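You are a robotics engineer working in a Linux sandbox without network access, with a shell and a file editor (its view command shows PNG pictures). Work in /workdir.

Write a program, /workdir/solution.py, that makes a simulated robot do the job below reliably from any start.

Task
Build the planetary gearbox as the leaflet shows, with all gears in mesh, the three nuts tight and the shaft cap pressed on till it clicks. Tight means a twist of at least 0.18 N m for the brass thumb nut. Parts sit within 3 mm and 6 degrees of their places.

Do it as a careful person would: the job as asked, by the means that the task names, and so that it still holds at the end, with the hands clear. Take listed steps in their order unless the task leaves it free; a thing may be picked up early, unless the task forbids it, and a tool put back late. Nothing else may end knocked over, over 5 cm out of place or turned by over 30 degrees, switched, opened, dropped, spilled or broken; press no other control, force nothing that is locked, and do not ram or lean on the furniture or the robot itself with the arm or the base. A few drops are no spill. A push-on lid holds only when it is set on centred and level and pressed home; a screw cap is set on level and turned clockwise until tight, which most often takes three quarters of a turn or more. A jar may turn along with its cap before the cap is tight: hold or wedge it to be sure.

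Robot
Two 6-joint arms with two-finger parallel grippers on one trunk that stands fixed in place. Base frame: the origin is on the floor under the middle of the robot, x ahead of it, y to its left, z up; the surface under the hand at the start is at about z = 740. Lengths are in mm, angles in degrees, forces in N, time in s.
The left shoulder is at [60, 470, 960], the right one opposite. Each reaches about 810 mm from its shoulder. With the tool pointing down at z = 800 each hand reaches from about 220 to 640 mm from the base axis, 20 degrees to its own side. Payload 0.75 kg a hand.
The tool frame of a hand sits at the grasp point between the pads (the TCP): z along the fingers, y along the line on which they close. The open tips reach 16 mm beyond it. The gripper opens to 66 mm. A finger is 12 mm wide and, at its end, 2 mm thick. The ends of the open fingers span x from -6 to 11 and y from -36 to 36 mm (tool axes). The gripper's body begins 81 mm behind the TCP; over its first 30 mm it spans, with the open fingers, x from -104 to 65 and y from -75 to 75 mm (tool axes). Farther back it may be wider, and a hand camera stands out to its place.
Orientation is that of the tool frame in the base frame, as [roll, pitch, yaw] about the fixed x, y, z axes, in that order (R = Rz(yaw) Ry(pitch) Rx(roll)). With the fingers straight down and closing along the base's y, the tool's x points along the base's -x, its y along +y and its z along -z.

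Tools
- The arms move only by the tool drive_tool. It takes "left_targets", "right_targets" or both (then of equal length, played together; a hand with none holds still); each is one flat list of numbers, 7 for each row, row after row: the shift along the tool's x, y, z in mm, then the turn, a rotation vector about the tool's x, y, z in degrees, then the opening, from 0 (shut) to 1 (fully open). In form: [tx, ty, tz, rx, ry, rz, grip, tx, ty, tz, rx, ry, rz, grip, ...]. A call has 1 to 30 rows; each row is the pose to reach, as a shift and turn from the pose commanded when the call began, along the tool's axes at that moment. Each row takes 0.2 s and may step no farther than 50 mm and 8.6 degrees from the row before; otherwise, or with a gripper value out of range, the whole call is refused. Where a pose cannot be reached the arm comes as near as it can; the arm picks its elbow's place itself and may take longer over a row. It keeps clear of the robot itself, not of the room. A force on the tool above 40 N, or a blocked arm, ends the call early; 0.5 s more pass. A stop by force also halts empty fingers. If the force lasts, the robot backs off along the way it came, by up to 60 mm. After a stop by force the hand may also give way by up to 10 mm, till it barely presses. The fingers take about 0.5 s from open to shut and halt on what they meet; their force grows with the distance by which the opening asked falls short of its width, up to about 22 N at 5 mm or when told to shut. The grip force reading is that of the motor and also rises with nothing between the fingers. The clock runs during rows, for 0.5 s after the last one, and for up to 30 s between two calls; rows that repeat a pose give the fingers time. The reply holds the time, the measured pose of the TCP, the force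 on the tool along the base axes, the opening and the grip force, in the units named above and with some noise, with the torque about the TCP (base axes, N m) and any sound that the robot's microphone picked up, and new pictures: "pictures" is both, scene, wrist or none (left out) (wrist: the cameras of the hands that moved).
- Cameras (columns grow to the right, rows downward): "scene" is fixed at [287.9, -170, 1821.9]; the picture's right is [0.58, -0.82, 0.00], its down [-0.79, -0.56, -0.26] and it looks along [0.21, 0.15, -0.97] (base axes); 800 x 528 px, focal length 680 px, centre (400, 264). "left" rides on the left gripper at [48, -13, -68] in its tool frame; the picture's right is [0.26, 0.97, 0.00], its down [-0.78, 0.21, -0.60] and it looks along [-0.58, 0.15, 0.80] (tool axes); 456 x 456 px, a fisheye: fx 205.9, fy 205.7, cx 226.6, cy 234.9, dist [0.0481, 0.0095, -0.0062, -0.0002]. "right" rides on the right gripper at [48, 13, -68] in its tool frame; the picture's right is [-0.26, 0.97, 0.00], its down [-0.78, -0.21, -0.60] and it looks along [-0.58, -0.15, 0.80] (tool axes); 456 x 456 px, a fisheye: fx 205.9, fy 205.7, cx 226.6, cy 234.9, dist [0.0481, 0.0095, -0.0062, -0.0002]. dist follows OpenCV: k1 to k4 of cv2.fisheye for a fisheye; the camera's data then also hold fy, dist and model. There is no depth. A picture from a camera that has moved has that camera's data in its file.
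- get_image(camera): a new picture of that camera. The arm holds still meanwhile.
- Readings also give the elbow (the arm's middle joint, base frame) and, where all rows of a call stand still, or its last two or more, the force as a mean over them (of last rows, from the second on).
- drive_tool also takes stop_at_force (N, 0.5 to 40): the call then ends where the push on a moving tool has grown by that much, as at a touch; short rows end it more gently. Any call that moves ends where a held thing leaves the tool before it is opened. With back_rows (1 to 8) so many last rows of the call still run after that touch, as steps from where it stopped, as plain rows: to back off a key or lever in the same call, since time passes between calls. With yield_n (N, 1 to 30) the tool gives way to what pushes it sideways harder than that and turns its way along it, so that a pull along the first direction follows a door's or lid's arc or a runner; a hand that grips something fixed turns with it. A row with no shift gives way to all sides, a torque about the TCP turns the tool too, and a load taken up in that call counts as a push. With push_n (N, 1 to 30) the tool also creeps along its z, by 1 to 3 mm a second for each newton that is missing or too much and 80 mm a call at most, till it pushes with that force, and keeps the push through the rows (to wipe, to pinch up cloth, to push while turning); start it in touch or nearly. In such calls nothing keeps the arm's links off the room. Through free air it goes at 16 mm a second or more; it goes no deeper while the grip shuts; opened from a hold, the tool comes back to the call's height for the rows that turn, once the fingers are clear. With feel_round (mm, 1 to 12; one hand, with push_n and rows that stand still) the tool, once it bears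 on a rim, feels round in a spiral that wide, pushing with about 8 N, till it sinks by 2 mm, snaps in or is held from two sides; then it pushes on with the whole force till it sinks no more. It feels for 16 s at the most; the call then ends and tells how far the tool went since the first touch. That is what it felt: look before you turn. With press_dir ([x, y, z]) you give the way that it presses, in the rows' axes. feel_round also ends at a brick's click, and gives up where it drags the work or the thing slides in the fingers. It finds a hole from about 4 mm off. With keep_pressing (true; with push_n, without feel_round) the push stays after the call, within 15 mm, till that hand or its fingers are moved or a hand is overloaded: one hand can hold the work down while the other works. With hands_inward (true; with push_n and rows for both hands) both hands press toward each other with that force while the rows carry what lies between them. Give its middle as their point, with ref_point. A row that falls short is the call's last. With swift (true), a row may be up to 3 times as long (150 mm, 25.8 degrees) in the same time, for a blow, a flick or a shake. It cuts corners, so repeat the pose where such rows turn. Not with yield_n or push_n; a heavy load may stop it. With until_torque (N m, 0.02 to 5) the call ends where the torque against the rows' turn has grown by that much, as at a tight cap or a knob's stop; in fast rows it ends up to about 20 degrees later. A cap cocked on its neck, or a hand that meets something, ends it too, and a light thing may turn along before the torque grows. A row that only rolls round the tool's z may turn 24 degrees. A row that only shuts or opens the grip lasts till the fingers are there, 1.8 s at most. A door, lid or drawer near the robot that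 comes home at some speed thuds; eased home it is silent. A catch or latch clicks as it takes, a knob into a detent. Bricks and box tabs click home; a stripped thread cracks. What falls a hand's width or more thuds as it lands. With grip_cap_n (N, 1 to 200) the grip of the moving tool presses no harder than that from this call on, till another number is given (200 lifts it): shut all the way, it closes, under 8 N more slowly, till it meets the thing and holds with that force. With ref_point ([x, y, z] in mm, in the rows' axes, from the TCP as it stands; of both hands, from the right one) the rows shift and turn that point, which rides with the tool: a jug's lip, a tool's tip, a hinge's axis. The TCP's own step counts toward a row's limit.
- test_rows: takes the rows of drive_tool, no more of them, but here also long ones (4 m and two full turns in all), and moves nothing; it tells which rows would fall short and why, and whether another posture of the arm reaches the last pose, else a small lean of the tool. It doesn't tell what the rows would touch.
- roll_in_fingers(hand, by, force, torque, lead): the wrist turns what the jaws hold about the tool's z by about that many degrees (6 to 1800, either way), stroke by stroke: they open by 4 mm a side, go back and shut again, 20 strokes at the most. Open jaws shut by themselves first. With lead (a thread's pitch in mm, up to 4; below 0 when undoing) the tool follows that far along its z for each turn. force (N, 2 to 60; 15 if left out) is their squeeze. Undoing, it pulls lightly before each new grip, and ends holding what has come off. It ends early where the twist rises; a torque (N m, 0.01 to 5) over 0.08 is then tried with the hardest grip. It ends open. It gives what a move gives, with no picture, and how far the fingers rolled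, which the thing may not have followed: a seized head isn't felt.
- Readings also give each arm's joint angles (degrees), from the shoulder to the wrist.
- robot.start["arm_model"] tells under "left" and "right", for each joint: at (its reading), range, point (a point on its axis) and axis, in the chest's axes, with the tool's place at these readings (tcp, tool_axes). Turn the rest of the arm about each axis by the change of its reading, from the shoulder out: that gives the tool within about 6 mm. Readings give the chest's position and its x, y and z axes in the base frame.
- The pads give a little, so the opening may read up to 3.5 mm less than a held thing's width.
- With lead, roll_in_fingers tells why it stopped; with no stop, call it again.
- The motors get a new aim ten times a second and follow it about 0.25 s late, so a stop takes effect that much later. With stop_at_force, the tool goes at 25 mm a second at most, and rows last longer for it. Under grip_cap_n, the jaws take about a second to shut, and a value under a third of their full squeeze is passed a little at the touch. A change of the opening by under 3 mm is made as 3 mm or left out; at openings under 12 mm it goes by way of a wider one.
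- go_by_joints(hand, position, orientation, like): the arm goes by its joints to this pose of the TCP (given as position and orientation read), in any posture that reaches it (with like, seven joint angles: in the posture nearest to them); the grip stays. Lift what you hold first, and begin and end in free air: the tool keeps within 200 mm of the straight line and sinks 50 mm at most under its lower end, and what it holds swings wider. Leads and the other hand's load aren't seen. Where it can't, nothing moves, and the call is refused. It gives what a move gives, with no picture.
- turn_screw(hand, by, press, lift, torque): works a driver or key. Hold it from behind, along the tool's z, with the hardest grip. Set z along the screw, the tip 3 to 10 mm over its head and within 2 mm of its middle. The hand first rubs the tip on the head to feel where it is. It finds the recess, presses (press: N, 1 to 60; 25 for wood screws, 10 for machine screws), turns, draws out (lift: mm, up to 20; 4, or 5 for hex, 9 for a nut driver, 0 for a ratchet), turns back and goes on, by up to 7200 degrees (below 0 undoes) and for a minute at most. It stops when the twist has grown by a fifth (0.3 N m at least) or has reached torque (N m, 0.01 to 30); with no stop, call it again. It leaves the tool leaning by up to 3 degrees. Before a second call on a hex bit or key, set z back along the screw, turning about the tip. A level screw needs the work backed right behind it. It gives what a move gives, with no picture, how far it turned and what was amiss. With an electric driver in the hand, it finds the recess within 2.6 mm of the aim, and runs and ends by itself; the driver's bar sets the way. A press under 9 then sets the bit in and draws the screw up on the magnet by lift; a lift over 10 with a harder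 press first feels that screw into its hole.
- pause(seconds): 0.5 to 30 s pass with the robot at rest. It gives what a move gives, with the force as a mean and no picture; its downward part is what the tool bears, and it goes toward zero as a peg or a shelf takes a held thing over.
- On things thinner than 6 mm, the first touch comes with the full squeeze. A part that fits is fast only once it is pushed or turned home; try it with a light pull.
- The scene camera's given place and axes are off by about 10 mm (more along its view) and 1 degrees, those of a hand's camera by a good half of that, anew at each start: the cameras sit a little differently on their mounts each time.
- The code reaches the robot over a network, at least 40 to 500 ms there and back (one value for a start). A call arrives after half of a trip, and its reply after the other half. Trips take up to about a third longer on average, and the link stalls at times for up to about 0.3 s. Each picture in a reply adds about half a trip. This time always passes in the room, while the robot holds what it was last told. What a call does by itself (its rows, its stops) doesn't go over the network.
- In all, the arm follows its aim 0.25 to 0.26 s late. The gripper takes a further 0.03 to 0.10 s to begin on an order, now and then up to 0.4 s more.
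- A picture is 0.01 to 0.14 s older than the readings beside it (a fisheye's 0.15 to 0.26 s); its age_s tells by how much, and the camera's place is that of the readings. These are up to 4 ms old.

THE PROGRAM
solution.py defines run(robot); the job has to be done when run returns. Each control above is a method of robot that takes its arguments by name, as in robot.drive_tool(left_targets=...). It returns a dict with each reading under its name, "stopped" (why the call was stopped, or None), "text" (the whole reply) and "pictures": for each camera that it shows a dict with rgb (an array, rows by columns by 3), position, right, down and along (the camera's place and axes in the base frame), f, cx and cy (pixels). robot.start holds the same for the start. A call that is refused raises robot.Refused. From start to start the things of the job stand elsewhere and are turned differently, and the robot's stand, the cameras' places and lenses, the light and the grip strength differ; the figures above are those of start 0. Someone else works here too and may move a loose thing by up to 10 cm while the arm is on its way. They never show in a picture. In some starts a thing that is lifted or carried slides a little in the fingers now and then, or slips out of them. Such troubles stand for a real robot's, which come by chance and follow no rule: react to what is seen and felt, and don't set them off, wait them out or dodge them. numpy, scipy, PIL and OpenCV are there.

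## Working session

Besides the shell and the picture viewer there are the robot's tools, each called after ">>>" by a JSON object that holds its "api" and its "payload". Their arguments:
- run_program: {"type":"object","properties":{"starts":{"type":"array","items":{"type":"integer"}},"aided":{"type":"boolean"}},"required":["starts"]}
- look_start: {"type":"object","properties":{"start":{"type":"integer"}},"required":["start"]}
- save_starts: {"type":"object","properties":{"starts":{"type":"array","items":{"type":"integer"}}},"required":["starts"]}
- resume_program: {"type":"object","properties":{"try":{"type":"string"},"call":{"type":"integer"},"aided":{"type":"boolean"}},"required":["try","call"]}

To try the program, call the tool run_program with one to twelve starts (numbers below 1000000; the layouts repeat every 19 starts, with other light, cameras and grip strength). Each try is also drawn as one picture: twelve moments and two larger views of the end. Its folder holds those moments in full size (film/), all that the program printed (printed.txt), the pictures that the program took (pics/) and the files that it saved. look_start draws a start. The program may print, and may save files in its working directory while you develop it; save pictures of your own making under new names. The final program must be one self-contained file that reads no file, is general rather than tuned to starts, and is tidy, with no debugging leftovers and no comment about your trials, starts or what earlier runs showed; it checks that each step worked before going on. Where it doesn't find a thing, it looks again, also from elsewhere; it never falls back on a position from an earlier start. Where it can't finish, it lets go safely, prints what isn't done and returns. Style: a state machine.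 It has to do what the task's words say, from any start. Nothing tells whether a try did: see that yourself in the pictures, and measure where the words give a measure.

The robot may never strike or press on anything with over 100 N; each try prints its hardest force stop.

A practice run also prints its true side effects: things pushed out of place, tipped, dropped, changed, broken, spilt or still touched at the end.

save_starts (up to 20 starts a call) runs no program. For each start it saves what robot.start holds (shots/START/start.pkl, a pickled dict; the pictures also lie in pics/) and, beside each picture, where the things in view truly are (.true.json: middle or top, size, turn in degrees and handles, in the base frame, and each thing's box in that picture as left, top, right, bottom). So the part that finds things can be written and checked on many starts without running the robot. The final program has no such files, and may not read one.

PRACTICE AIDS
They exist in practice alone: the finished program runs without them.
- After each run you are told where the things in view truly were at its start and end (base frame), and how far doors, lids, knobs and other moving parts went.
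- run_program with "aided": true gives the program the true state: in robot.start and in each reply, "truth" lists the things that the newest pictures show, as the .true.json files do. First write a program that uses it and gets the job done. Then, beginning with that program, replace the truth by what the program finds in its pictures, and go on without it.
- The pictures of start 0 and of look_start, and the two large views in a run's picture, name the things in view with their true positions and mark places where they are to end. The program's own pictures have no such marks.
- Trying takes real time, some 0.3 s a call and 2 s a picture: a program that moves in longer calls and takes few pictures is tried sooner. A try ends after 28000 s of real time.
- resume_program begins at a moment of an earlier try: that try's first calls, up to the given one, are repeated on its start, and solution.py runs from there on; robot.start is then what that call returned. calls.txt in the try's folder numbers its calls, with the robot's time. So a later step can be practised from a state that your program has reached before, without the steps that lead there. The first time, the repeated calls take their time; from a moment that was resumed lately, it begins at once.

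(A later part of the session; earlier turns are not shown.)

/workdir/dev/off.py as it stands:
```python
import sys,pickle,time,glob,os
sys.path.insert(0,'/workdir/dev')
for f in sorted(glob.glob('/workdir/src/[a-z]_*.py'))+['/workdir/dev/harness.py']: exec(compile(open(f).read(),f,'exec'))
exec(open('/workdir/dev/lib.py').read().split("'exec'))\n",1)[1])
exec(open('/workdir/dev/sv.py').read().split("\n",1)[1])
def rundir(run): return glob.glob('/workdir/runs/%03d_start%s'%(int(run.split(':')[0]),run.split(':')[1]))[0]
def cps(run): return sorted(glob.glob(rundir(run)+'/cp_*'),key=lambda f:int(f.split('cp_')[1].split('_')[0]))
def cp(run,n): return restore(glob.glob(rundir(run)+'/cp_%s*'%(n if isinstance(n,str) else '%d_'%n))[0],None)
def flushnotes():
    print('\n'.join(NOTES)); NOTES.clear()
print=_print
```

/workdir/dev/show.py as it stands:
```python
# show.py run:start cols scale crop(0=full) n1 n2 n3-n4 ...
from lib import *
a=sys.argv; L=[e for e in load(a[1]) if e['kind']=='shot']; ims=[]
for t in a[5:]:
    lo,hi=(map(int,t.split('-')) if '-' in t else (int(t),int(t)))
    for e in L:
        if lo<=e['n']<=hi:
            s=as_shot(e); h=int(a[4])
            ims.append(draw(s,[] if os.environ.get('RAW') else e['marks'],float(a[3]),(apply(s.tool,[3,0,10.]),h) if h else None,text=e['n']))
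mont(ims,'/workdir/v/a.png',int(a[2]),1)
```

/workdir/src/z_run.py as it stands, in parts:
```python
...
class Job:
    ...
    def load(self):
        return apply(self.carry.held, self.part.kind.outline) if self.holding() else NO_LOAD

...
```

View /workdir/v/a.png

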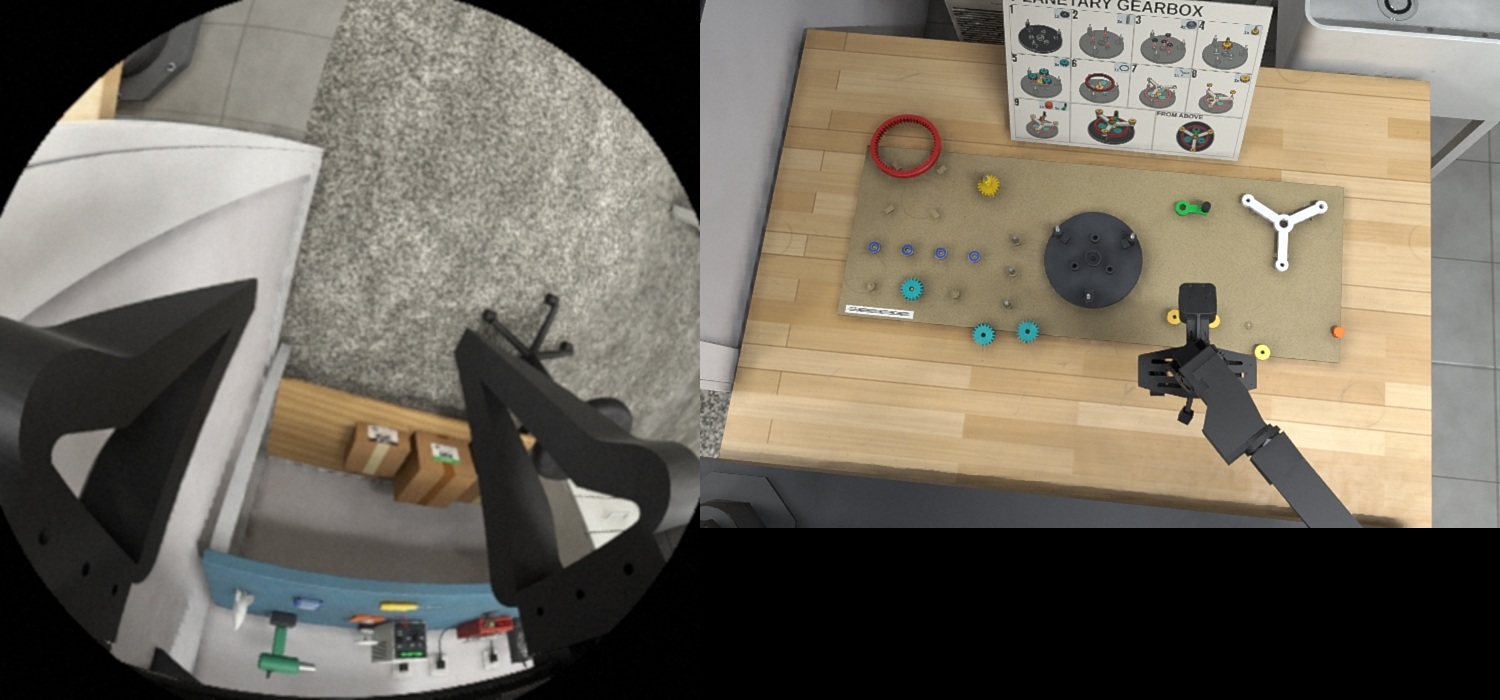

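```bash
cd /workdir && grep -n '== choose 16' runs/055_start38/notes.txt | head -1; awk '/== choose 16/{f=1} f' runs/055_start38/notes.txt | grep -v -e ' base ' -e seated | cut -c1-220 | head -120
```

```text
522: 625 == choose 16 right t 1215.2
 625 == choose 16 right t 1215.2
 625 == locate 16 right t 1215.2
 629   sighted 0.46 [ 160. -116.    0.]
 629   measured [ 160.96 -115.21   -2.34] lean 0.0 yaw 92.94 0.73 347
 629 == take 16 right t 1240.4
 629   carry right 18.31 relay [  20. -190.    0.] lean 47 width 14 [  36.   69.   39.  -22.   25. -150.] [ 46.  49.  82. -68.  39. -72.]
 630   near [ 0.07  0.67 -0.15  0.01] 0.7 48 tool [-2.76 -2.92 30.45]
 631   near [ 0.13  0.19 -0.23 -0.  ] 0.37 23 tool [0.65 1.75 8.8 ]
 632   beside -0.71
 633   gripped -0.71 13.6
 635   in hand [ 5.23 -0.81  3.65  1.02 -3.89  2.59] 0.71 64
 635 == lay_down 16 right t 1257.0
 636   in hand [ 5.77 -0.54  4.08  0.84 -3.87  2.73] 0.69 62
 642   laid 1.11
 645 == locate 16 right t 1270.9
 649   sighted 0.55 [  21.09 -189.53    0.  ]
 649   measured [  20.91 -189.46    0.12] lean 0.0 yaw 54.86 0.71 315
 649 == take 16 right t 1288.4
 649   carry right 2.82  [-2. -1. 57.] lean 33 width 26 [ 23.  43.  89.  47.  28. 101.] [ 39.  60.  43.  30.  56. 119.]
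 650   near [-0.09 -0.03 -0.46  0.01] 0.75 119 tool [ 0.65  1.92 47.58]
 651   near [-0.38 -0.18 -0.01 -0.05] 0.68 107 tool [-2.6   2.13  8.73]
 654   beside -0.25
 655   gripped -0.25 26.2
 657   in hand [ 0.99 -2.76 -1.27  0.75  0.34 -0.01] 0.65 103
 657 == hover 16 right t 1300.4
 658   in hand [-0.13 -4.6  -2.28  0.45  0.49  0.64] 0.51 80
 660   in hand [ 2.32 -4.82  0.14  0.87  0.24 -0.14] 0.63 99
 660 == insert 16 right t 1307.2
 672   lowered to 15.4 owed 9.8: 21.2(1.1 0.1) 13.9(1.1 0.1) 13.3(0.8 -0.5) 13.4(0.3 -1.1) J 12.1(-1.0 -1.0) J 12.2(-0.4 -0.0) J 13.9(0.7 1.4) J 15.6(0.2 0.7) J 11.5(1.3 -0.6) J 15.4(-1.1 -1.6)
 674 == hover 16 right t 1328.1
 674 == put_aside 16 right t 1328.1
 674 == lay_down 16 right t 1328.1
 675   in hand [ 2.58 -6.05 -0.33  0.84  0.17  0.22] 0.7 110
 682   laid 0.07
 685 == locate 16 right t 1342.1
 688   sighted 0.56 [  73.6  -117.21    0.  ]
 688   measured [  73.76 -117.35   -1.14] lean 0.0 yaw 59.69 0.77 340
 688 == take 16 right t 1350.4
 688   carry right 2.67  [-1. -2. 56.] lean 33 width 26 [ 31.  54.  67.  21.  27. 146.] [ 39.  60.  43.  30.  56. 119.]
 689   near [-0.23 -0.09 -0.25  0.09] 0.84 132 tool [ 0.9  -0.2  48.69]
 690   near [-0.16 -0.79 -0.31 -0.02] 0.73 115 tool [-0.21 -0.45 11.37]
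 694   beside -2.09
 696   near [-0.14 -0.12  0.33 -0.04] 0.65 103 tool [-2.67  1.47 10.61]
 698   beside -0.54
 699   gripped -0.54 26.0
 701   in hand [ 1.99  0.21  1.82  3.32 -0.54  0.07] 0.68 108
 701 == hover 16 right t 1368.1
 702   in hand [ 2.59 -0.19  2.04  2.94 -0.5   0.56] 0.61 96
 704   in hand [ 2.63  0.38  2.07  3.17 -0.45  0.29] 0.71 112
 704 == insert 16 right t 1375.2
 732   lowered to 9.2 owed 9.6: 21.6(-0.3 -0.2) 20.3(-0.8 -0.8) 20.1(-0.7 -0.8) 19.9(-0.7 -0.7) 18.6(-0.1 0.1) 18.4(-0.1 0.2) 18.2(-0.2 0.3) J 16.9(-0.3 -0.1) 16.6(-0.2 0.0) J 14.8(0.6 0.4) 13.5(0.7 0.3) J 13.4(-0.3 0.0)
 734 == hover 16 right t 1422.7
 734 == put_aside 16 right t 1422.7
 734 == lay_down 16 right t 1422.7
 735   in hand [ 2.44  0.58  2.69  3.14 -0.63  0.31] 0.7 111
 743   laid -0.76
 746 PRINT crank: it had to be laid down once more
 746 !! it had to be laid down once more
 746 == locate 16 right t 1438.1
 749   sighted 0.53 [  21.66 -189.19    0.  ]
 749   measured [  21.68 -189.05    0.56] lean 0.0 yaw 90.41 0.73 322
 749 == take 16 right t 1445.5
 749   carry right 2.95  [-2. -1. 56.] lean 33 width 26 [ 24.  43.  91.  47.  25. 105.] [ 39.  60.  43.  29.  56. 119.]
 750   near [-0.62 -0.02 -0.58  0.  ] 0.87 137 tool [ 1.07 -0.21 48.57]
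 751   near [-0.3  -0.27  0.18  0.04] 0.65 102 tool [-0.47  1.77  6.74]
 753   beside -1.44
 754   gripped -1.44 23.1
 756   in hand [ 0.43 -0.07  1.83  3.13 -1.81 -0.3 ] 0.7 99
 756 == hover 16 right t 1456.5
 757   in hand [ 2.94  0.03  1.77  3.3  -2.   -0.2 ] 0.58 82
 759   in hand [ 3.21 -0.01  1.39  3.21 -1.66 -0.04] 0.59 84
 759 == insert 16 right t 1463.5
 779   lowered to 10.5 owed 8.1: 20.6(0.8 -0.7) 20.2(0.1 -0.7) 19.0(0.3 0.8) 18.5(0.2 0.5) 18.5(-0.1 0.2) 16.3(0.1 0.0) 15.8(-0.3 -0.2) J 14.1(0.1 -0.6) 13.7(-0.7 -0.7) J 11.2(0.7 1.0) 10.6(1.1 1.1) J 11.2(-1.3 -1.2) J 9
 781 == hover 16 right t 1495.0
 782   in hand [ 2.28 -0.46  1.04  3.11 -1.82  0.18] 0.54 77
 782 PRINT crank: it has shifted in the fingers
 782 !! it has shifted in the fingers
 782 == hover 16 right t 1497.8
 782 == put_aside 16 right t 1497.8
 782 == lay_down 16 right t 1497.8
 783   in hand [ 2.33  0.36  0.66  3.22 -1.81  0.17] 0.63 89
 790   laid -0.48
 793 PRINT crank: it had to be laid down once more
 793 !! it had to be laid down once more
 793 == locate 16 right t 1511.8
```

```bash
cd /workdir && grep -n -e 'lowered' -e '== insert 16' -e '== check 16' -e result runs/055_start38/notes.txt | tail -8 | cut -c1-700; cd dev; python3 show.py 55:38 3 2.6 80 658 660 702 704 757 759 782
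```

```text
511: 617   lowered to 0.0 owed 1.2: 4.7(1.0 -0.2) 3.4(1.0 0.1) 3.0(1.0 -0.3) 1.0(-0.5 -1.0) 0.0(-0.4 -0.7)
516: 624   result [0.86 0.85 0.04] lean 0.23 yaw -33.49 0.98 240
552: 660 == insert 16 right t 1307.2
553: 672   lowered to 15.4 owed 9.8: 21.2(1.1 0.1) 13.9(1.1 0.1) 13.3(0.8 -0.5) 13.4(0.3 -1.1) J 12.1(-1.0 -1.0) J 12.2(-0.4 -0.0) J 13.9(0.7 1.4) J 15.6(0.2 0.7) J 11.5(1.3 -0.6) J 15.4(-1.1 -1.6)
579: 704 == insert 16 right t 1375.2
580: 732   lowered to 9.2 owed 9.6: 21.6(-0.3 -0.2) 20.3(-0.8 -0.8) 20.1(-0.7 -0.8) 19.9(-0.7 -0.7) 18.6(-0.1 0.1) 18.4(-0.1 0.2) 18.2(-0.2 0.3) J 16.9(-0.3 -0.1) 16.6(-0.2 0.0) J 14.8(0.6 0.4) 13.5(0.7 0.3) J 13.4(-0.3 0.0) J 11.2(1.2 0.9) 10.4(-0.1 0.2) J 10.8(-1.4 -1.4) J 10.2(0.2 -0.7) J 10.2(0.6 0.3) J 10.4(-0.2 0.2) J 10.7(-1.8 0.5) J 10.4(0.4 0.6) J 9.1(0.4 -0.5) J 9.7(-1.2 0.3) J 9.3(-0.2 0.4) J 8.8(-0.1 0.0) J 8.9(0.1 0.5) J 9.2(-1.2 -2.1)
606: 759 == insert 16 right t 1463.5
607: 779   lowered to 10.5 owed 8.1: 20.6(0.8 -0.7) 20.2(0.1 -0.7) 19.0(0.3 0.8) 18.5(0.2 0.5) 18.5(-0.1 0.2) 16.3(0.1 0.0) 15.8(-0.3 -0.2) J 14.1(0.1 -0.6) 13.7(-0.7 -0.7) J 11.2(0.7 1.0) 10.6(1.1 1.1) J 11.2(-1.3 -1.2) J 9.8(1.4 0.5) J 9.5(-0.5 -0.7) J 9.5(0.5 0.2) J 9.5(-0.6 0.2) J 9.7(-1.4 -1.2) J 10.5(-0.9 -2.0)
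```

View /workdir/v/a.png

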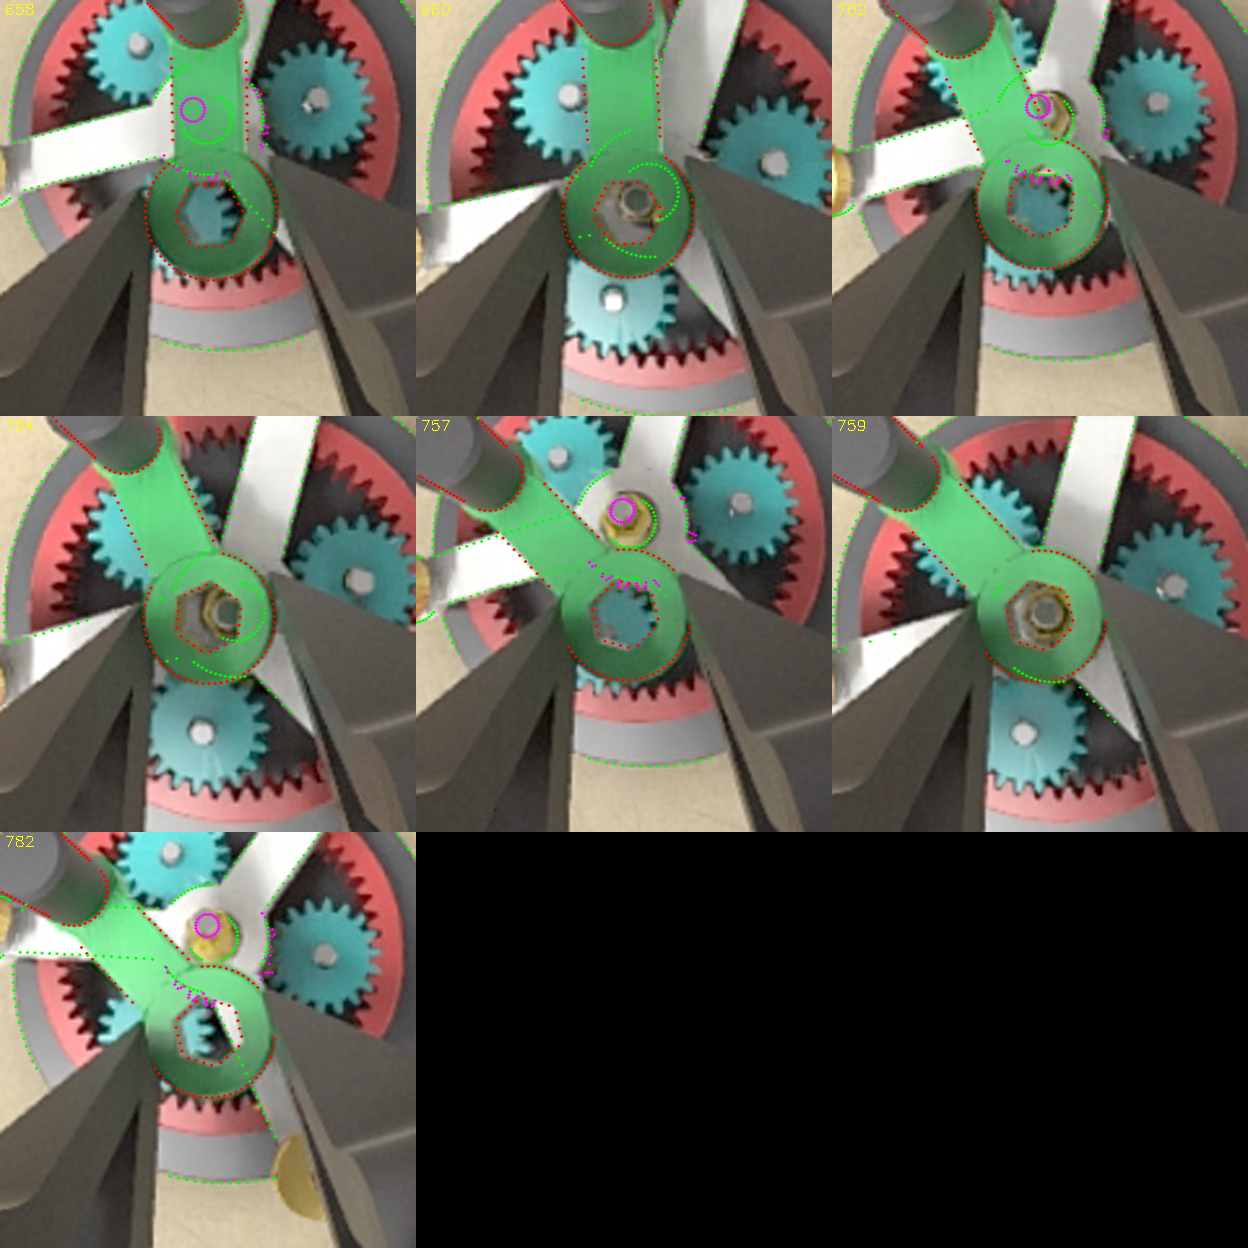

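```bash
cd /workdir && for s in 39 41 43 46 47 50 51 54; do echo "--- $s"; awk '/== choose 16/{f=1} /== choose 17/{f=0} f' runs/055_start$s/notes.txt | grep -e lowered -e result -e '!!' -e ' carry' | cut -c1-420; done
```

```text
--- 39
 840   carry right 12.29 relay [-80. -90.   0.] lean 33 width 14 [ 23.  61.  48.  11.  38. 162.] [ 31.  42.  87.  42.  28. 112.]
 866   carry left 3.64  [ 1. -0. 56.] lean 44 width 26 [-55.  63.  51.  26.  30. 140.] [-48.  56.  55.  39.  37. 118.]
 903   lowered to 2.0 owed 5.1: 20.9(-0.3 -1.6) 21.1(-0.8 0.0) 20.3(0.2 0.1) 19.6(0.1 0.1) 18.2(0.0 -0.0) 17.1(0.0 0.1) 14.2(0.9 -0.2) 11.9(2.0 -0.3) 11.5(-0.4 -0.8) J 10.2(0.3 1.3) 10.3(0.1 1.6) J 8.8(0.0 -1.1) J 9.1(-0.7 -0.3) J 6.8(1.5 -0.2) 6.6(-0.1 0.3) J 6.3(-0.4 -0.9) J 4.1(1.7 0.2) J 6.7(-1.5 -0.4) J 5.1(0.0 -0.6) J 5.3(-0.8 1.3) J 3.2(0.5 -1.6) J 1.9(0.8 -0.1) J 2.6(-0.2 0.0) J 2.0(0.1 0.9)
 909   result [ 0.34 -0.43  0.57] lean 4.09 yaw -38.42 0.63 263
--- 41
 714   carry right 11.54 relay [-250.  110.   -8.] lean 33 width 14 [ 21.  57.  57.  28.  46. 126.] [ 62.  47.  79.  32.  30. 129.]
 735   carry right 2.68  [-1.  0. 56.] lean 33 width 26 [ 62.  59.  59.  34.  47. 113.] [ 42.  56.  51.  18.  47. 146.]
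 773   lowered to 10.3 owed 5.8: 21.8(-0.4 -0.0) 21.2(-0.5 -0.0) 20.3(-0.8 -0.2) 20.3(-0.7 -0.4) 20.6(-0.2 -1.1) 19.8(0.1 -0.7) 19.7(0.2 -0.7) 19.0(-0.5 0.1) J 16.9(1.3 -0.1) 16.9(0.3 -0.5) J 16.1(0.5 -0.6) 15.7(0.6 -0.5) J 15.7(-1.5 -0.8) J 13.5(2.0 0.7) J 13.9(-0.5 0.6) J 12.7(0.5 -0.4) J 12.0(-1.0 0.5) J 12.9(-0.1 -1.1) J 10.5(2.1 1.0) J 12.5(-1.5 -0.4) J 11.5(1.5 -0.8) J 11.3(-1.2 0.5) J 11.4(0.4 -1.0) J 10.3(0.9
 794   lowered to 9.4 owed 6.7: 19.5(0.5 -0.1) 17.6(1.0 -0.0) 16.2(1.3 0.5) 11.9(-0.2 -0.5) 12.1(-0.7 -1.0) J 10.8(1.3 -0.3) 10.9(-0.1 -0.2) J 9.9(-0.2 -0.7) J 9.8(0.5 -0.7) J 9.5(0.2 -0.8) J 9.3(-0.1 -0.5) J 9.4(1.0 -0.0) J 9.3(-0.2 -1.1) J 9.4(1.2 -0.6)
 798 !! it has shifted in the fingers
 798 !! it cannot be seated as it is held
 809   carry right 3.65  [-2.  0. 57.] lean 28 width 26 [  42.   51.   70.  -31.   43. -113.] [  48.   57.   47.   -9.   51. -160.]
 844   lowered to 2.5 owed 5.5: 20.1(-0.1 -0.2) 19.1(-0.5 -0.5) 17.5(0.2 0.6) 15.9(-0.2 0.7) 15.5(-1.0 0.3) J 12.5(-0.3 2.2) 12.7(-0.9 1.3) J 9.5(0.1 0.0) 9.4(-0.2 -0.3) J 9.3(1.2 0.7) J 8.8(0.2 0.5) J 7.3(-1.5 1.5) J 6.4(1.4 0.3) 6.4(1.2 0.2) J 6.1(-1.2 -0.5) J 4.5(-0.1 0.5) J 4.6(-0.0 0.3) J 4.9(0.3 0.4) J 4.2(-1.2 0.1) J 4.5(-0.9 -1.8) J 3.3(0.7 0.0) J 3.0(0.4 0.7) J 2.5(0.4 -0.7)
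 850   result [-2.22 -0.47  3.35] lean 1.21 yaw -126.15 0.48 203
 850 !! it does not sit right
 850   carry right 2.68  [-2. -0. 57.] lean 37 width 26 [ 42.  53.  59.  19.  38. 148.] [ 42.  53.  60.  21.  37. 148.]
 886   lowered to 1.9 owed 3.9: 23.8(-0.9 -2.0) 23.4(-0.9 -1.9) 21.9(-0.7 0.2) 21.3(-0.7 0.2) 20.2(0.6 0.4) 19.1(1.4 0.3) 19.4(0.5 0.3) 16.6(1.2 0.3) 15.0(-0.5 -1.0) 13.5(-0.8 -1.0) 10.2(0.2 -0.4) 9.1(0.0 -0.9) J 7.0(1.2 0.4) 7.6(-0.6 -0.4) J 6.0(0.6 0.8) J 6.0(0.3 -0.2) J 4.6(0.5 0.5) 4.6(0.6 0.5) J 4.2(-0.6 -0.7) J 2.0(0.3 0.7) J 2.0(0.4 0.0) J 1.9(0.7 -0.3)
 892   result [-1.96  0.22  1.3 ] lean 1.03 yaw -122.1 0.5 200
--- 43
 710   carry right 11.96 relay [ -30. -140.    0.] lean 37 width 14 [ 31.  61.  51.  17.  33. 159.] [ 33.  48.  78.  48.  34. 106.]
 736   carry left 3.11  [ 0. -1. 56.] lean 33 width 26 [-51.  57.  61.  15.  32. 150.] [-40.  38.  86.  22.  27. 140.]
 777   lowered to 2.3 owed 6.7: 21.4(-1.1 -0.4) 20.4(0.0 0.2) 19.1(0.5 -0.2) 18.5(0.1 0.1) 16.4(-0.0 0.5) 13.5(-0.7 2.0) 12.6(-2.3 1.7) 12.0(-3.3 2.7) J 10.2(0.8 -0.8) 9.3(0.2 -0.1) J 9.1(0.2 0.1) J 9.2(-0.3 -0.1) J 9.1(0.5 0.2) J 8.9(-0.3 0.4) J 9.6(-1.8 -0.1) J 6.3(2.5 -1.4) J 7.8(-0.6 0.5) J 6.4(0.6 0.3) J 6.4(-0.3 0.1) J 5.9(-0.6 0.6) J 4.3(1.2 -1.0) J 4.4(0.2 -1.0) J 4.0(-0.3 0.6) J 4.4(-0.8 2.0) J 2.6(0.8 -1.2)
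 783   result [0.37 0.6  0.09] lean 2.86 yaw -45.59 0.68 290
--- 46
 827   carry right 16.97 relay [  20. -140.    0.] lean 47 width 14 [ 29.  68.  43.  21.  23. 154.] [23. 50. 79. 62. 51. 68.]
 845   carry right 3.12  [-2. -0. 57.] lean 33 width 26 [ 46.  59.  57. -36.  62. -83.] [  49.   52.   60.  -14.   36. -153.]
 878   lowered to 12.9 owed 5.0: 22.0(0.2 -0.3) 20.9(-0.1 -0.8) 20.9(-0.1 -1.0) 20.9(-0.1 -1.2) 20.7(-0.0 -1.2) 19.4(0.8 0.9) 19.4(0.7 0.9) 19.2(-0.0 -1.6) J 19.2(-0.6 -0.6) J 15.6(2.1 2.3) 17.1(-0.6 -0.1) J 17.2(-0.1 -0.6) J 16.0(0.0 1.4) J 13.9(0.7 0.3) J 14.5(0.6 -1.6) J 14.1(0.4 0.4) J 14.5(-1.1 0.1) J 13.2(1.1 0.4) J 12.9(0.8 -1.9)
 880 !! it cannot be seated as it is held
 897   carry right 2.87  [-3. -0. 56.] lean 33 width 26 [  39.   55.   65.  -37.   44. -103.] [  48.   51.   61.  -12.   35. -158.]
 926   lowered to 9.8 owed 7.1: 23.5(-1.1 -0.9) 23.3(-1.2 -1.2) 20.5(0.8 0.8) 20.1(0.9 0.8) 19.6(0.9 0.7) 19.5(0.0 -1.5) 16.6(0.6 -0.3) 14.3(0.9 -0.2) 12.0(0.5 0.8) 11.3(0.4 0.0) J 10.2(-0.4 -1.7) 10.3(-0.5 -1.7) J 10.1(-0.5 -1.1) J 10.1(0.3 0.1) J 10.1(-0.2 -0.2) J 10.0(-0.2 -1.2) J 9.8(-1.0 -0.9)
 944   lowered to 10.5 owed 7.1: 17.3(1.1 -0.1) 17.2(1.1 -0.4) 11.8(3.1 1.4) 11.4(0.5 -0.2) 10.9(-0.0 -0.9) J 10.6(0.3 -0.9) J 10.5(0.2 -0.4) J 10.4(-0.3 -0.5) J 10.5(0.2 -0.1) J 10.5(-0.8 -0.8) J 10.5(0.7 -0.4)
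 973   lowered to 2.3 owed 3.4: 22.1(0.4 -0.4) 20.5(0.1 0.1) 18.7(0.0 0.3) 18.7(-0.1 -0.0) 18.8(-0.7 -0.7) J 14.9(2.5 1.7) 15.3(1.0 0.1) J 12.5(0.6 0.2) 12.1(0.9 -0.4) 10.8(0.9 -0.5) J 10.2(-0.5 -1.0) J 9.2(0.4 0.5) J 9.7(-0.7 -0.2) J 8.6(0.7 -0.3) J 6.3(0.8 1.1) 6.1(0.8 1.1) J 5.8(0.3 -1.0) J 5.4(0.6 -0.3) J 5.9(-1.7 0.2) J 3.1(-0.6 0.8) J 3.2(0.4 -0.2) J 2.3(1.4 0.2)
 979   result [-0.11 -0.58 -0.12] lean 4.49 yaw -150.87 0.78 299
--- 47
 713   carry right 4.75  [-3.  1. 56.] lean 37 width 26 [ 21.  65.  45.  37.  52. 108.] [ 43.  51.  64.  19.  32. 150.]
 757   lowered to 3.6 owed 8.8: 24.1(-1.0 -1.0) 23.6(-1.2 -0.6) 21.4(-0.7 0.3) 17.7(2.3 1.4) 19.2(-0.6 -0.2) J 16.0(1.6 0.8) 15.7(1.2 0.7) J 15.3(0.6 -0.8) 14.0(0.7 -0.6) J 13.9(-1.0 -0.3) J 11.5(0.4 1.2) 11.5(0.1 1.2) J 11.8(-1.0 -1.2) J 11.5(-0.4 -0.7) J 9.7(0.8 0.2) J 10.4(-0.3 -0.8) J 9.0(0.9 0.2) J 8.9(0.5 0.2) J 9.4(-0.4 -2.4) J 7.3(1.3 0.2) J 7.3(1.0 0.2) J 6.2(0.9 0.4) J 6.1(-0.6 0.3) J 6.2(0.2 0.1) J 6.5(-0.
 763   result [-0.8  -1.06  1.92] lean 2.04 yaw -105.32 0.73 246
--- 50
 793   carry right 9.13  [-1.  3. 56.] lean 33 width 26 [ 23.  67.  41.  31.  55. 114.] [ 43.  54.  56.  16.  40. 150.]
 832   lowered to 2.5 owed 5.5: 23.6(-0.0 -1.0) 22.9(-0.6 0.3) 21.4(-0.4 0.5) 22.0(0.7 -1.0) 21.7(-0.6 -0.8) 21.1(-0.1 -0.5) 20.4(0.1 -0.1) 20.4(-0.1 -0.2) 18.9(0.1 -0.0) 17.9(-0.2 -0.1) J 14.0(2.6 1.4) 14.6(0.9 0.2) J 13.5(0.1 0.0) 11.2(0.8 0.4) 9.8(-0.2 0.3) J 10.4(-0.9 -1.6) J 8.3(1.6 0.2) J 6.2(0.6 1.7) 6.7(0.9 0.6) J 5.8(-0.3 -0.0) J 4.7(0.9 0.5) 5.8(-0.5 -0.6) J 4.9(-0.3 0.6) J 3.9(1.0 -0.6) J 3.5(-0.1 0.0) J 3
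 838   result [-0.54 -0.42  0.38] lean 6.6 yaw -100.61 0.72 219
 838 !! it does not sit right
 838   carry right 2.95  [-2.  1. 57.] lean 33 width 26 [ 42.  51.  65.  28.  30. 137.] [ 43.  53.  57.  16.  39. 150.]
 875   lowered to 2.9 owed 4.3: 24.4(-1.7 -0.4) 23.8(-1.2 -0.3) 22.3(-0.8 -0.3) 20.6(1.2 -0.5) 20.9(0.3 -0.4) 21.2(-0.8 -0.9) 18.1(1.4 1.0) 19.0(-0.6 -0.3) 17.4(0.2 0.1) 17.5(-0.8 -0.3) J 13.0(2.0 1.0) 11.4(1.8 1.4) 10.9(-1.1 -0.2) J 10.2(0.3 -0.3) J 9.1(0.6 0.9) 7.8(0.7 0.9) J 7.2(-0.8 -0.1) 7.3(-0.7 -0.6) J 4.6(0.8 0.3) J 4.3(0.7 0.1) J 4.4(-0.9 0.9) J 2.7(1.1 1.1) J 3.7(-0.1 -0.1) J 2.9(-0.5 0.7)
 881   result [-0.17 -0.08  0.14] lean 4.52 yaw -101.08 0.78 242
--- 51
 718   carry right 9.33  [-0.  1. 57.] lean 41 width 26 [20. 67. 43. 44. 55. 97.] [ 45.  49.  69.  13.  22. 160.]
 750   lowered to 0.6 owed 2.4: 21.3(0.3 0.1) 19.7(0.1 0.3) 17.8(0.2 0.4) 16.3(0.6 0.2) 12.8(2.0 0.8) 11.5(0.8 1.0) 11.3(-0.8 -0.1) J 10.4(0.6 -1.6) J 10.2(1.3 -0.9) 10.1(0.7 -0.4) J 9.9(-0.0 -0.6) J 9.1(0.1 -0.7) J 5.6(0.7 1.2) 2.0(1.6 1.9) 2.3(1.1 0.2) 1.6(0.0 0.0) J 0.6(-0.2 0.3)
 756   result [-0.7  -1.53  1.27] lean 5.37 yaw -119.51 0.66 253
 756 !! it does not sit right
 756   carry right 3.11  [-1.  1. 56.] lean 33 width 26 [ 44.  50.  66.  13.  27. 156.] [ 44.  53.  58.  12.  38. 158.]
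 799   lowered to 1.0 owed 3.8: 22.4(0.0 -1.0) 20.6(0.5 -0.6) 19.8(1.4 -0.1) 17.6(2.2 0.2) 17.0(-0.5 0.2) 16.2(-0.9 -0.2) J 13.2(0.7 0.4) 12.9(0.9 0.5) 10.9(0.1 -0.5) J 11.4(-0.8 -1.1) J 9.1(1.7 0.9) 9.7(-0.4 -1.0) J 6.9(0.9 0.7) 7.6(-0.4 0.0) J 7.2(-0.2 0.1) J 6.1(0.1 0.9) J 5.1(-0.8 -0.4) J 3.3(2.0 -0.1) J 4.2(0.3 -0.6) J 3.3(0.2 1.0) J 3.8(-0.9 0.6) J 3.1(-0.2 -1.4) J 1.0(1.8 -1.1)
 805   result [-0.74 -1.58  2.11] lean 8.56 yaw -125.02 0.65 256
 805 !! it does not sit right
 805   carry right 3.29  [-2.  1. 57.] lean 28 width 26 [ 44.  50.  63.  16.  31. 150.] [ 44.  56.  48.  10.  49. 155.]
 848   lowered to 0.7 owed 4.4: 22.3(-0.6 -0.1) 20.6(-1.0 -0.1) 20.9(-0.4 -0.8) 20.2(0.4 -0.4) 19.9(0.2 0.2) 20.1(0.7 -0.6) 20.2(-0.1 -0.4) 20.7(-1.1 -1.0) 19.4(-1.2 -0.2) 17.1(-0.6 -0.4) 14.1(-0.0 0.5) 13.2(0.1 0.0) 12.5(-0.3 -0.1) J 10.6(1.0 0.3) 10.5(0.2 0.1) J 9.3(0.2 -0.7) J 7.5(0.5 0.8) 6.6(0.7 1.0) J 6.5(0.4 -0.3) J 5.3(0.4 -0.5) 4.9(0.3 -0.3) J 4.0(0.5 0.3) J 4.8(-1.4 -0.5) J 2.7(2.0 0.5) J 4.5(-1.1 -0.6) J 3
 854   result [-1.08 -0.8  -0.69] lean 3.95 yaw -126.84 0.55 219
--- 54
 760   carry right 11.85 relay [ -30. -130.    0.] lean 37 width 14 [ 31.  60.  52.  17.  32. 153.] [ 34.  49.  76.  48.  34. 102.]
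 783   carry left 3.23  [-1.  1. 56.] lean 37 width 26 [-50.  54.  67.  13.  26. 159.] [-49.  47.  70.  41.  56.  89.]
 809   lowered to 1.1 owed 1.9: 21.4(-0.5 -0.2) 20.1(0.0 -0.5) 17.2(0.7 -1.7) 15.5(0.8 -1.9) 12.7(-0.3 -0.4) 11.1(-0.6 0.2) 9.3(-1.2 0.8) 6.0(-0.5 -0.1) 3.5(0.4 -1.0) 2.3(-0.3 -0.4) J 1.1(-0.9 0.5)
 815   result [1.93 0.45 2.71] lean 8.2 yaw -1.51 0.7 314
 815 !! it does not sit right
 815   carry left 3.47  [-1.  0. 56.] lean 37 width 26 [-44.  42.  76.  28.  44. 114.] [-47.  42.  80.  43.  43.  98.]
 849   lowered to 1.7 owed 3.4: 20.6(1.4 -1.3) 19.9(1.5 -1.6) 21.0(-1.0 0.4) 20.4(0.1 0.7) 20.0(-0.7 -0.2) 19.9(-1.1 0.1) 18.1(-1.3 0.7) 15.4(0.6 0.6) 11.8(1.3 -1.1) 10.1(0.8 0.1) 9.0(0.1 -0.1) 8.7(-1.0 0.8) J 8.7(-1.4 0.4) J 7.6(-1.0 -0.0) J 6.8(0.5 -1.2) J 4.9(0.9 0.4) 5.4(0.4 0.0) J 4.1(-0.8 -1.1) J 2.4(1.3 0.0) J 2.4(0.1 -0.7) J 1.7(0.3 0.4)
 855   result [2.03 0.04 5.58] lean 10.59 yaw -2.42 0.62 286
 855 !! it does not sit right
 855   carry left 3.39  [-1.  1. 56.] lean 37 width 26 [-43.  41.  77.  21.  41. 131.] [-46.  40.  85.  43.  34. 106.]
 879   lowered to 1.2 owed 1.4: 21.9(-0.3 0.2) 20.5(-0.6 0.5) 19.6(-0.1 1.6) 18.3(0.4 1.8) 16.8(0.9 -0.6) 14.0(0.1 0.9) 12.0(-0.2 0.7) 11.1(-0.1 0.6) 7.1(0.3 -0.4) 2.9(0.8 -1.3) 2.3(0.1 -1.2) 1.2(0.2 -1.1)
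 885   result [ 1.32  0.63 -0.19] lean 7.0 yaw -0.06 0.73 298
 885 !! it does not sit right
 885   carry left 3.53  [-1.  1. 56.] lean 37 width 26 [-44.  41.  81.  30.  37. 114.] [-47.  41.  83.  43.  38. 102.]
 912   lowered to 0.5 owed 0.5: 21.4(-0.6 -0.9) 21.0(0.3 -1.0) 19.9(1.0 -1.0) 20.5(-0.1 0.2) 20.6(-0.5 0.6) 20.0(-0.2 0.4) 20.0(-0.9 -0.0) 19.5(-1.3 0.1) 16.8(0.6 0.0) 14.1(0.7 -0.4) 12.3(-0.9 0.6) 8.7(-0.1 -0.7) 5.9(-0.1 -1.0) 4.1(-0.3 0.6) 0.5(0.4 0.3)
 918   result [ 1.02  0.72 -0.2 ] lean 6.24 yaw -0.57 0.73 299
 918 !! it does not sit right
 918   carry left 3.57  [-2.  1. 56.] lean 37 width 26 [-43.  39.  85.  31.  31. 117.] [-46.  39.  85.  44.  34. 106.]
 964   lowered to 1.5 owed 8.2: 21.5(-1.2 0.4) 20.2(0.4 -1.1) 20.6(0.2 0.0) 20.7(0.1 0.0) 19.3(-0.1 0.5) 17.8(-0.1 0.6) 15.5(-0.2 -0.2) 14.6(-0.8 0.1) J 14.1(-0.7 -0.7) J 12.8(0.8 -0.5) 11.4(1.1 -0.5) J 12.8(-1.2 0.9) J 11.6(0.7 0.6) J 13.0(-1.8 1.5) J 11.5(-0.4 -1.4) J 7.7(1.5 -1.5) 9.6(-0.9 1.8) J 8.4(0.0 -0.1) J 7.2(1.4 -0.9) J 9.0(-1.5 1.5) J 7.3(-1.1 -1.1) J 5.7(1.0 -0.6) J 5.7(0.6 -0.5) J 4.7(1.4 -0.7) J 6.2(-1
 970   result [1.42 0.76 1.06] lean 6.47 yaw 1.96 0.69 304
 970 !! it does not sit right
 970   carry left 3.21  [-1.  1. 56.] lean 37 width 26 [-44.  40.  81.  30.  37. 118.] [-46.  40.  85.  43.  34. 106.]
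 994   lowered to 0.7 owed 0.7: 22.0(-0.4 -0.4) 18.8(0.4 -3.0) 18.4(0.5 -2.1) 17.1(0.5 1.9) 14.9(-0.8 1.2) 12.0(-0.6 1.3) 9.3(0.2 0.4) 6.9(0.6 -0.2) 4.0(0.4 0.1) 0.7(0.7 0.1)
1000   result [1.19 0.73 0.02] lean 6.83 yaw -0.0 0.69 285
1000 !! it does not sit right
```

```bash
cd /workdir/dev && cat > t1.py <<'E'
from off import *
for s in (39,41,43,46,47,50,51,54):
    L=load(f'55:{s}')
    first=None
    for e in L:
        t=e.get('truth')
        if e['kind']=='shot' and t:
            th=t['things'] if isinstance(t,dict) else t
            for x in th:
                if 'crank' in x['name']:
                    last=(e['n'],{k:v for k,v in x.items() if k!='box'})
                    first=first or last
    print(s,first); print('   ',last)
E
python3 t1.py; cat ../shots/0/pics/000_scene.true.json | head -60 | tr -d '\n '
```

```text
39 (3, {'name': 'hand crank', 'centre': [685.0, -159.0, 765.0], 'size': [61.0, 28.0, 35.0], 'yaw': -90.0, 'tilt': 0, 'foot_top_z': [748.0, 783.0]})
    (949, {'name': 'hand crank', 'centre': [591.0, -1.0, 820.0], 'size': [61.0, 28.0, 35.0], 'yaw': -38.0, 'tilt': 3, 'foot_top_z': [801.0, 839.0]})
41 (3, {'name': 'hand crank', 'centre': [635.0, -159.0, 765.0], 'size': [61.0, 28.0, 35.0], 'yaw': -90.0, 'tilt': 0, 'foot_top_z': [748.0, 783.0]})
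    (921, {'name': 'hand crank', 'centre': [513.0, -9.0, 819.0], 'size': [61.0, 28.0, 35.0], 'yaw': -116.0, 'tilt': 7, 'foot_top_z': [798.0, 840.0]})
43 (3, {'name': 'hand crank', 'centre': [635.0, -58.0, 765.0], 'size': [61.0, 28.0, 35.0], 'yaw': -90.0, 'tilt': 0, 'foot_top_z': [748.0, 783.0]})
    (823, {'name': 'hand crank', 'centre': [538.0, 96.0, 820.0], 'size': [61.0, 28.0, 35.0], 'yaw': -45.0, 'tilt': 2, 'foot_top_z': [802.0, 838.0]})
46 (3, {'name': 'hand crank', 'centre': [695.0, -106.0, 765.0], 'size': [61.0, 28.0, 35.0], 'yaw': 94.0, 'tilt': 0, 'foot_top_z': [748.0, 783.0]})
    (1012, {'name': 'hand crank', 'centre': [505.0, 0.0, 819.0], 'size': [61.0, 28.0, 35.0], 'yaw': -151.0, 'tilt': 5, 'foot_top_z': [799.0, 840.0]})
47 (3, {'name': 'hand crank', 'centre': [635.0, -159.0, 765.0], 'size': [61.0, 28.0, 35.0], 'yaw': -90.0, 'tilt': 0, 'foot_top_z': [748.0, 783.0]})
    (849, {'name': 'hand crank', 'centre': [518.0, -10.0, 819.0], 'size': [61.0, 28.0, 35.0], 'yaw': -103.0, 'tilt': 5, 'foot_top_z': [799.0, 839.0]})
50 (3, {'name': 'hand crank', 'centre': [635.0, -159.0, 765.0], 'size': [61.0, 28.0, 35.0], 'yaw': -90.0, 'tilt': 0, 'foot_top_z': [748.0, 783.0]})
    (915, {'name': 'hand crank', 'centre': [520.0, -7.0, 819.0], 'size': [61.0, 28.0, 35.0], 'yaw': -102.0, 'tilt': 5, 'foot_top_z': [799.0, 839.0]})
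51 (3, {'name': 'hand crank', 'centre': [635.0, -159.0, 765.0], 'size': [61.0, 28.0, 35.0], 'yaw': -90.0, 'tilt': 0, 'foot_top_z': [748.0, 783.0]})
    (883, {'name': 'hand crank', 'centre': [509.0, -6.0, 819.0], 'size': [61.0, 28.0, 35.0], 'yaw': -128.0, 'tilt': 8, 'foot_top_z': [797.0, 841.0]})
54 (3, {'name': 'hand crank', 'centre': [635.0, -59.0, 765.0], 'size': [61.0, 28.0, 35.0], 'yaw': -90.0, 'tilt': 0, 'foot_top_z': [748.0, 783.0]})
    (1000, {'name': 'hand crank', 'centre': [545.0, 112.0, 819.0], 'size': [61.0, 28.0, 35.0], 'yaw': 0.0, 'tilt': 7, 'foot_top_z': [797.0, 840.0]})
{"time_s":0.0,"things":[{"name":"steeldowel","centre":[430.0,150.0,763.0],"size":[8.0,8.0,30.0],"yaw":-90.0,"tilt":0,"foot_top_z":[748.0,778.0],"box":[293,244,300,252]},{"name":"planetgear","centre":[440.0,395.0,759.0],"size":[40.0,39.0,14.0],"yaw":-90.0,"tilt":0,"foot_top_z":[752.0,766.0],"box":[173,154,199,178]},{"name":"steeldowel","centre":[488.0,150.0,763.0],"size":[8.0,8.0,30.0],"yaw":-90.0,"tilt":0,"foot_top_z":[748.0,778.0],"box":[315,216,321,224]},{"name":"planetgear","centre":[445.0,207.0,755.0],"size":[40.0,39.0,14.0],"yaw":-16.0,"tilt":0,"foot_top_z":[748.0,762.0],"box":[269,212,288,236]},{"name":"steeldowel","centre":[546.0,150.0,763.0],"size":[8.0,8.0,30.0],"yaw":-90.0,"tilt":0,"foot_top_z":[748.0,778.0],"box":[335,188,341,197]},{"name":"planetgear","centre":[376.0,145.0,753.0],"size":[40.0,39.0,14.0],"yaw":53.0,"tilt":17,"foot_top_z":[738.0,768.0],"box":[268,265,294,290]},{"name":"bluebearing","centre":[510.0,400.0,757.0],"size":[22.0,22.0,7.0],"yaw":-90.0,"tilt":0,"foot_top_z":[754.0,761.0],"box":[202,127,216,140]},{"name":"bluebearing","centre":[510.0,340.0,757.0],"size":[22.0,22.0,7.0],"yaw":-90.0,"tilt":0,"foot_top_z":[754.0,761.0],"box":[230,145,244,158]},{"name":"bluebearing","centre":[510.0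,280.0,757.0],"size":[22.0,22.0,7.0],"yaw":-90.0,"tilt":0,"foot_top_z":[754.0,761.0],"box":[258,163,271,177]},{"name":"bluebearing","centre":[510.0,220.0,757.0],"size":[22.0,22.0,7.0],"yaw":-90.0,"tilt":0,"foot_top_z":[754.0,761.0],"box":[286,182,299,196]},{"name":"sungear","centre":[640.0,210.0,780.0],"size":[40.0,39.0,61.0],"yaw":-90.0,"tilt":0,"foot_top_z":[749.0,810.0],"box":[330,118,354,144]},{"name":"ringgear","centre":[645.0,360.0,760.0],"size":[128.0,128.0,14.0],"yaw":148.0,"tilt":4,"foot_top_z":[747.0,772.0],"box":[237,53,311,120]},{"name":"three-armedcover","centre":[601.0,-320.0,761.0],"size":[152.0,134.0,10.0],"yaw":-90.0,"tilt":0,"foot_top_z":[756.0,766.0],"box":[571,266,657,360]},{"name":"handcrank","centre":[686.0,-87.0,765.0],"size":[61.0,28.0,35.0],"yaw":92.0,"tilt":0,"foot_top_z":[748.0,783.0],"box":[485,189,519,219]},{"name":"brassthumbnut","centre":[435.0,-140.0,758.0],"size":[26.0,26.0,14.0],"yaw":-90.0,"tilt":0,"foot_top_z":[751.0,765.0],"box":[437,337,454,354]},{"name":"brassthumbnut","centre":[435.0,-205.0,758.0],"size":[26.0,26.0,14.0],"yaw":-90.0,"tilt":0,"foot_top_z":[751.0,765.0],"box":[471,360,488,377]}]}
```

```bash
cd /workdir/dev; python3 show.py 55:54 3 2.6 80 997-1000 912-918; ls ../runs/055_start54/ | head -100 | grep -v cp_
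```

```text
calls.txt
film
film.png
log.pkl
notes.txt
pics
printed.txt
solution.py
```

View /workdir/v/a.png

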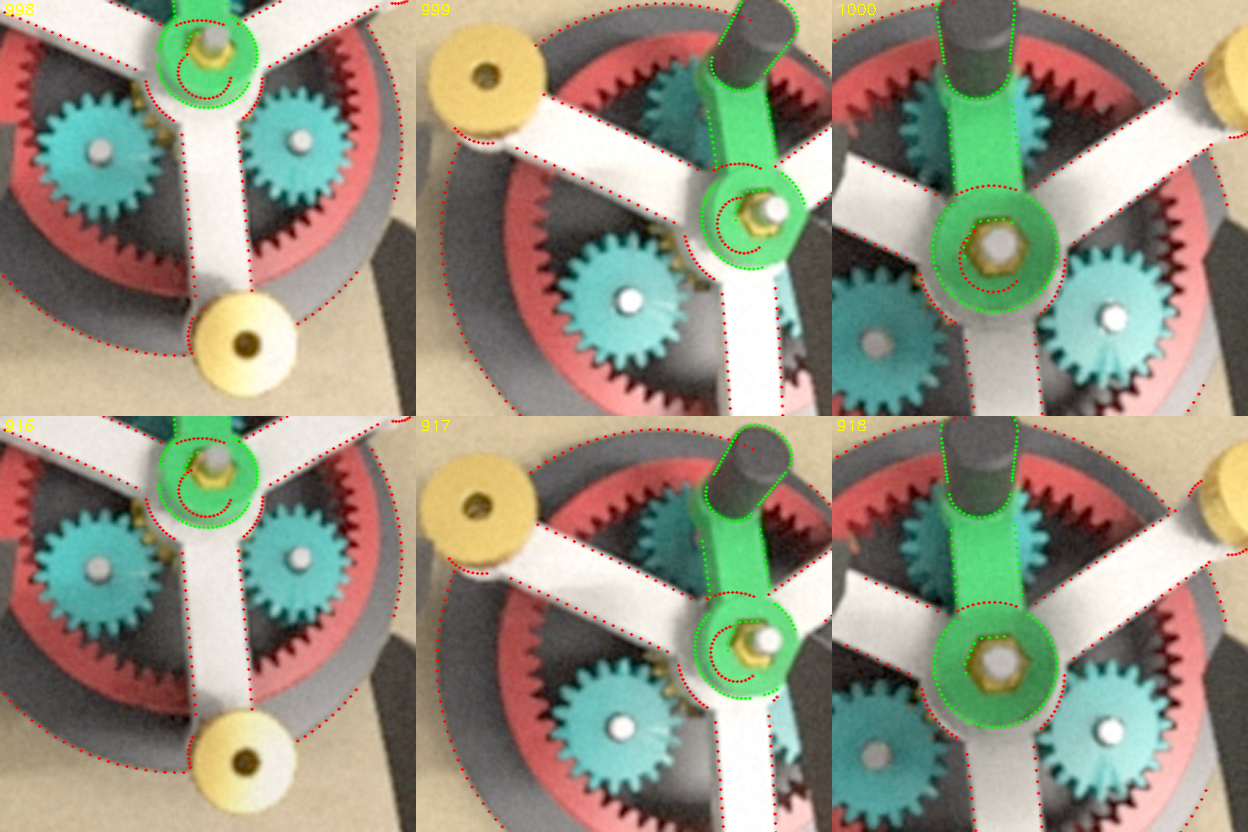

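```bash
cd /workdir/dev && cat > t1.py <<'E'
from off import *
for run in ['55:%d'%s for s in (39,41,43,46,47,50,51,54)]+['50:%d'%s for s in (2,4,7,15)]:
    L=load(run); hist={}
    for e in L:
        t=e.get('truth')
        if e['kind']=='shot' and t:
            th=t['things'] if isinstance(t,dict) else t
            d={x['name'].split()[-1] if 'sun' not in x['name'] else 'sun':x for x in th}
            if 'crank' in d and d['crank']['centre'][2]>812:
                row=tuple((k,tuple(d[k]['centre']),d[k]['yaw'],d[k]['tilt']) for k in ('crank','sun','cap') if k in d and d[k]['centre'][2]>780)
                hist.setdefault(row,[]).append(e['n'])
    print(run)
    for row,ns in hist.items():
        if row[0][1][2]<824: print('   ',ns[0],ns[-1],*['%s %d,%d,%d y%d t%d |'%(k,*c,y,t) for k,c,y,t in row])
E
python3 t1.py; tail -5 ../runs/055_start54/printed.txt
```

```text
55:39
    907 928 crank 591,-1,820 y-39 t3 | sun 576,10,792 y-99 t0 |
    947 949 crank 591,-1,820 y-38 t3 | sun 576,10,792 y-99 t0 |
55:41
    848 853 crank 514,-10,820 y-115 t9 | sun 523,9,792 y-115 t3 |
    890 907 crank 513,-9,819 y-116 t7 | sun 522,10,792 y-116 t3 |
    919 921 crank 513,-9,819 y-116 t7 | sun 522,9,792 y-116 t3 |
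55:43
    781 802 crank 538,96,820 y-46 t2 | sun 525,109,792 y-105 t0 |
    821 823 crank 538,96,820 y-45 t2 | sun 525,109,792 y-105 t0 |
55:46
    977 994 crank 505,0,819 y-152 t5 | sun 522,10,792 y-92 t1 |
    1010 1012 crank 505,0,819 y-151 t5 | sun 522,10,792 y-91 t1 |
55:47
    761 777 crank 516,-10,819 y-105 t7 | sun 522,10,792 y-105 t3 |
    787 791 crank 517,-10,819 y-105 t6 | sun 522,10,792 y-105 t2 |
    798 849 crank 518,-10,819 y-103 t5 | sun 522,10,792 y-105 t3 |
55:50
    836 840 crank 519,-8,820 y-100 t7 | sun 523,12,792 y-100 t3 |
    879 895 crank 520,-7,819 y-101 t5 | sun 524,12,792 y-101 t1 |
    913 915 crank 520,-7,819 y-102 t5 | sun 524,13,792 y-102 t1 |
55:51
    754 764 crank 514,-7,819 y-119 t7 | sun 524,11,792 y-119 t2 |
    803 807 crank 511,-5,820 y-125 t7 | sun 523,11,792 y-125 t2 |
    852 868 crank 509,-5,819 y-128 t8 | sun 523,11,792 y-128 t4 |
    881 883 crank 509,-6,819 y-128 t8 | sun 523,10,792 y-128 t4 |
55:54
    813 817 crank 546,110,821 y-1 t10 | sun 524,111,792 y-121 t3 |
    853 857 crank 546,110,822 y-2 t13 | sun 524,111,792 y-122 t3 |
    883 1000 crank 545,112,819 y0 t7 | sun 524,111,792 y-120 t3 |
    916 920 crank 544,111,819 y0 t6 | sun 524,111,792 y-120 t2 |
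    968 972 crank 545,112,819 y2 t7 | sun 524,111,792 y-118 t3 |
50:2
    791 809 crank 538,-2,820 y-39 t3 | sun 523,10,792 y-100 t0 |
    821 823 crank 538,-1,820 y-39 t4 | sun 523,10,792 y-99 t0 |
50:4
    797 834 crank 568,-12,819 y-100 t6 | sun 572,8,792 y-100 t2 |
50:7
    771 788 crank 540,121,820 y37 t3 | sun 524,110,792 y-142 t0 |
    808 810 crank 540,121,820 y38 t4 | sun 524,109,792 y-142 t0 |
50:15
    763 779 crank 524,-10,820 y-87 t4 | sun 523,9,792 y-87 t1 |
    791 793 crank 524,-10,820 y-87 t4 | sun 523,9,792 y-87 t0 |
['1000 == take 16 left t 1836.4'] 7 setbacks calls 1000 real 1728 cpu 141
```

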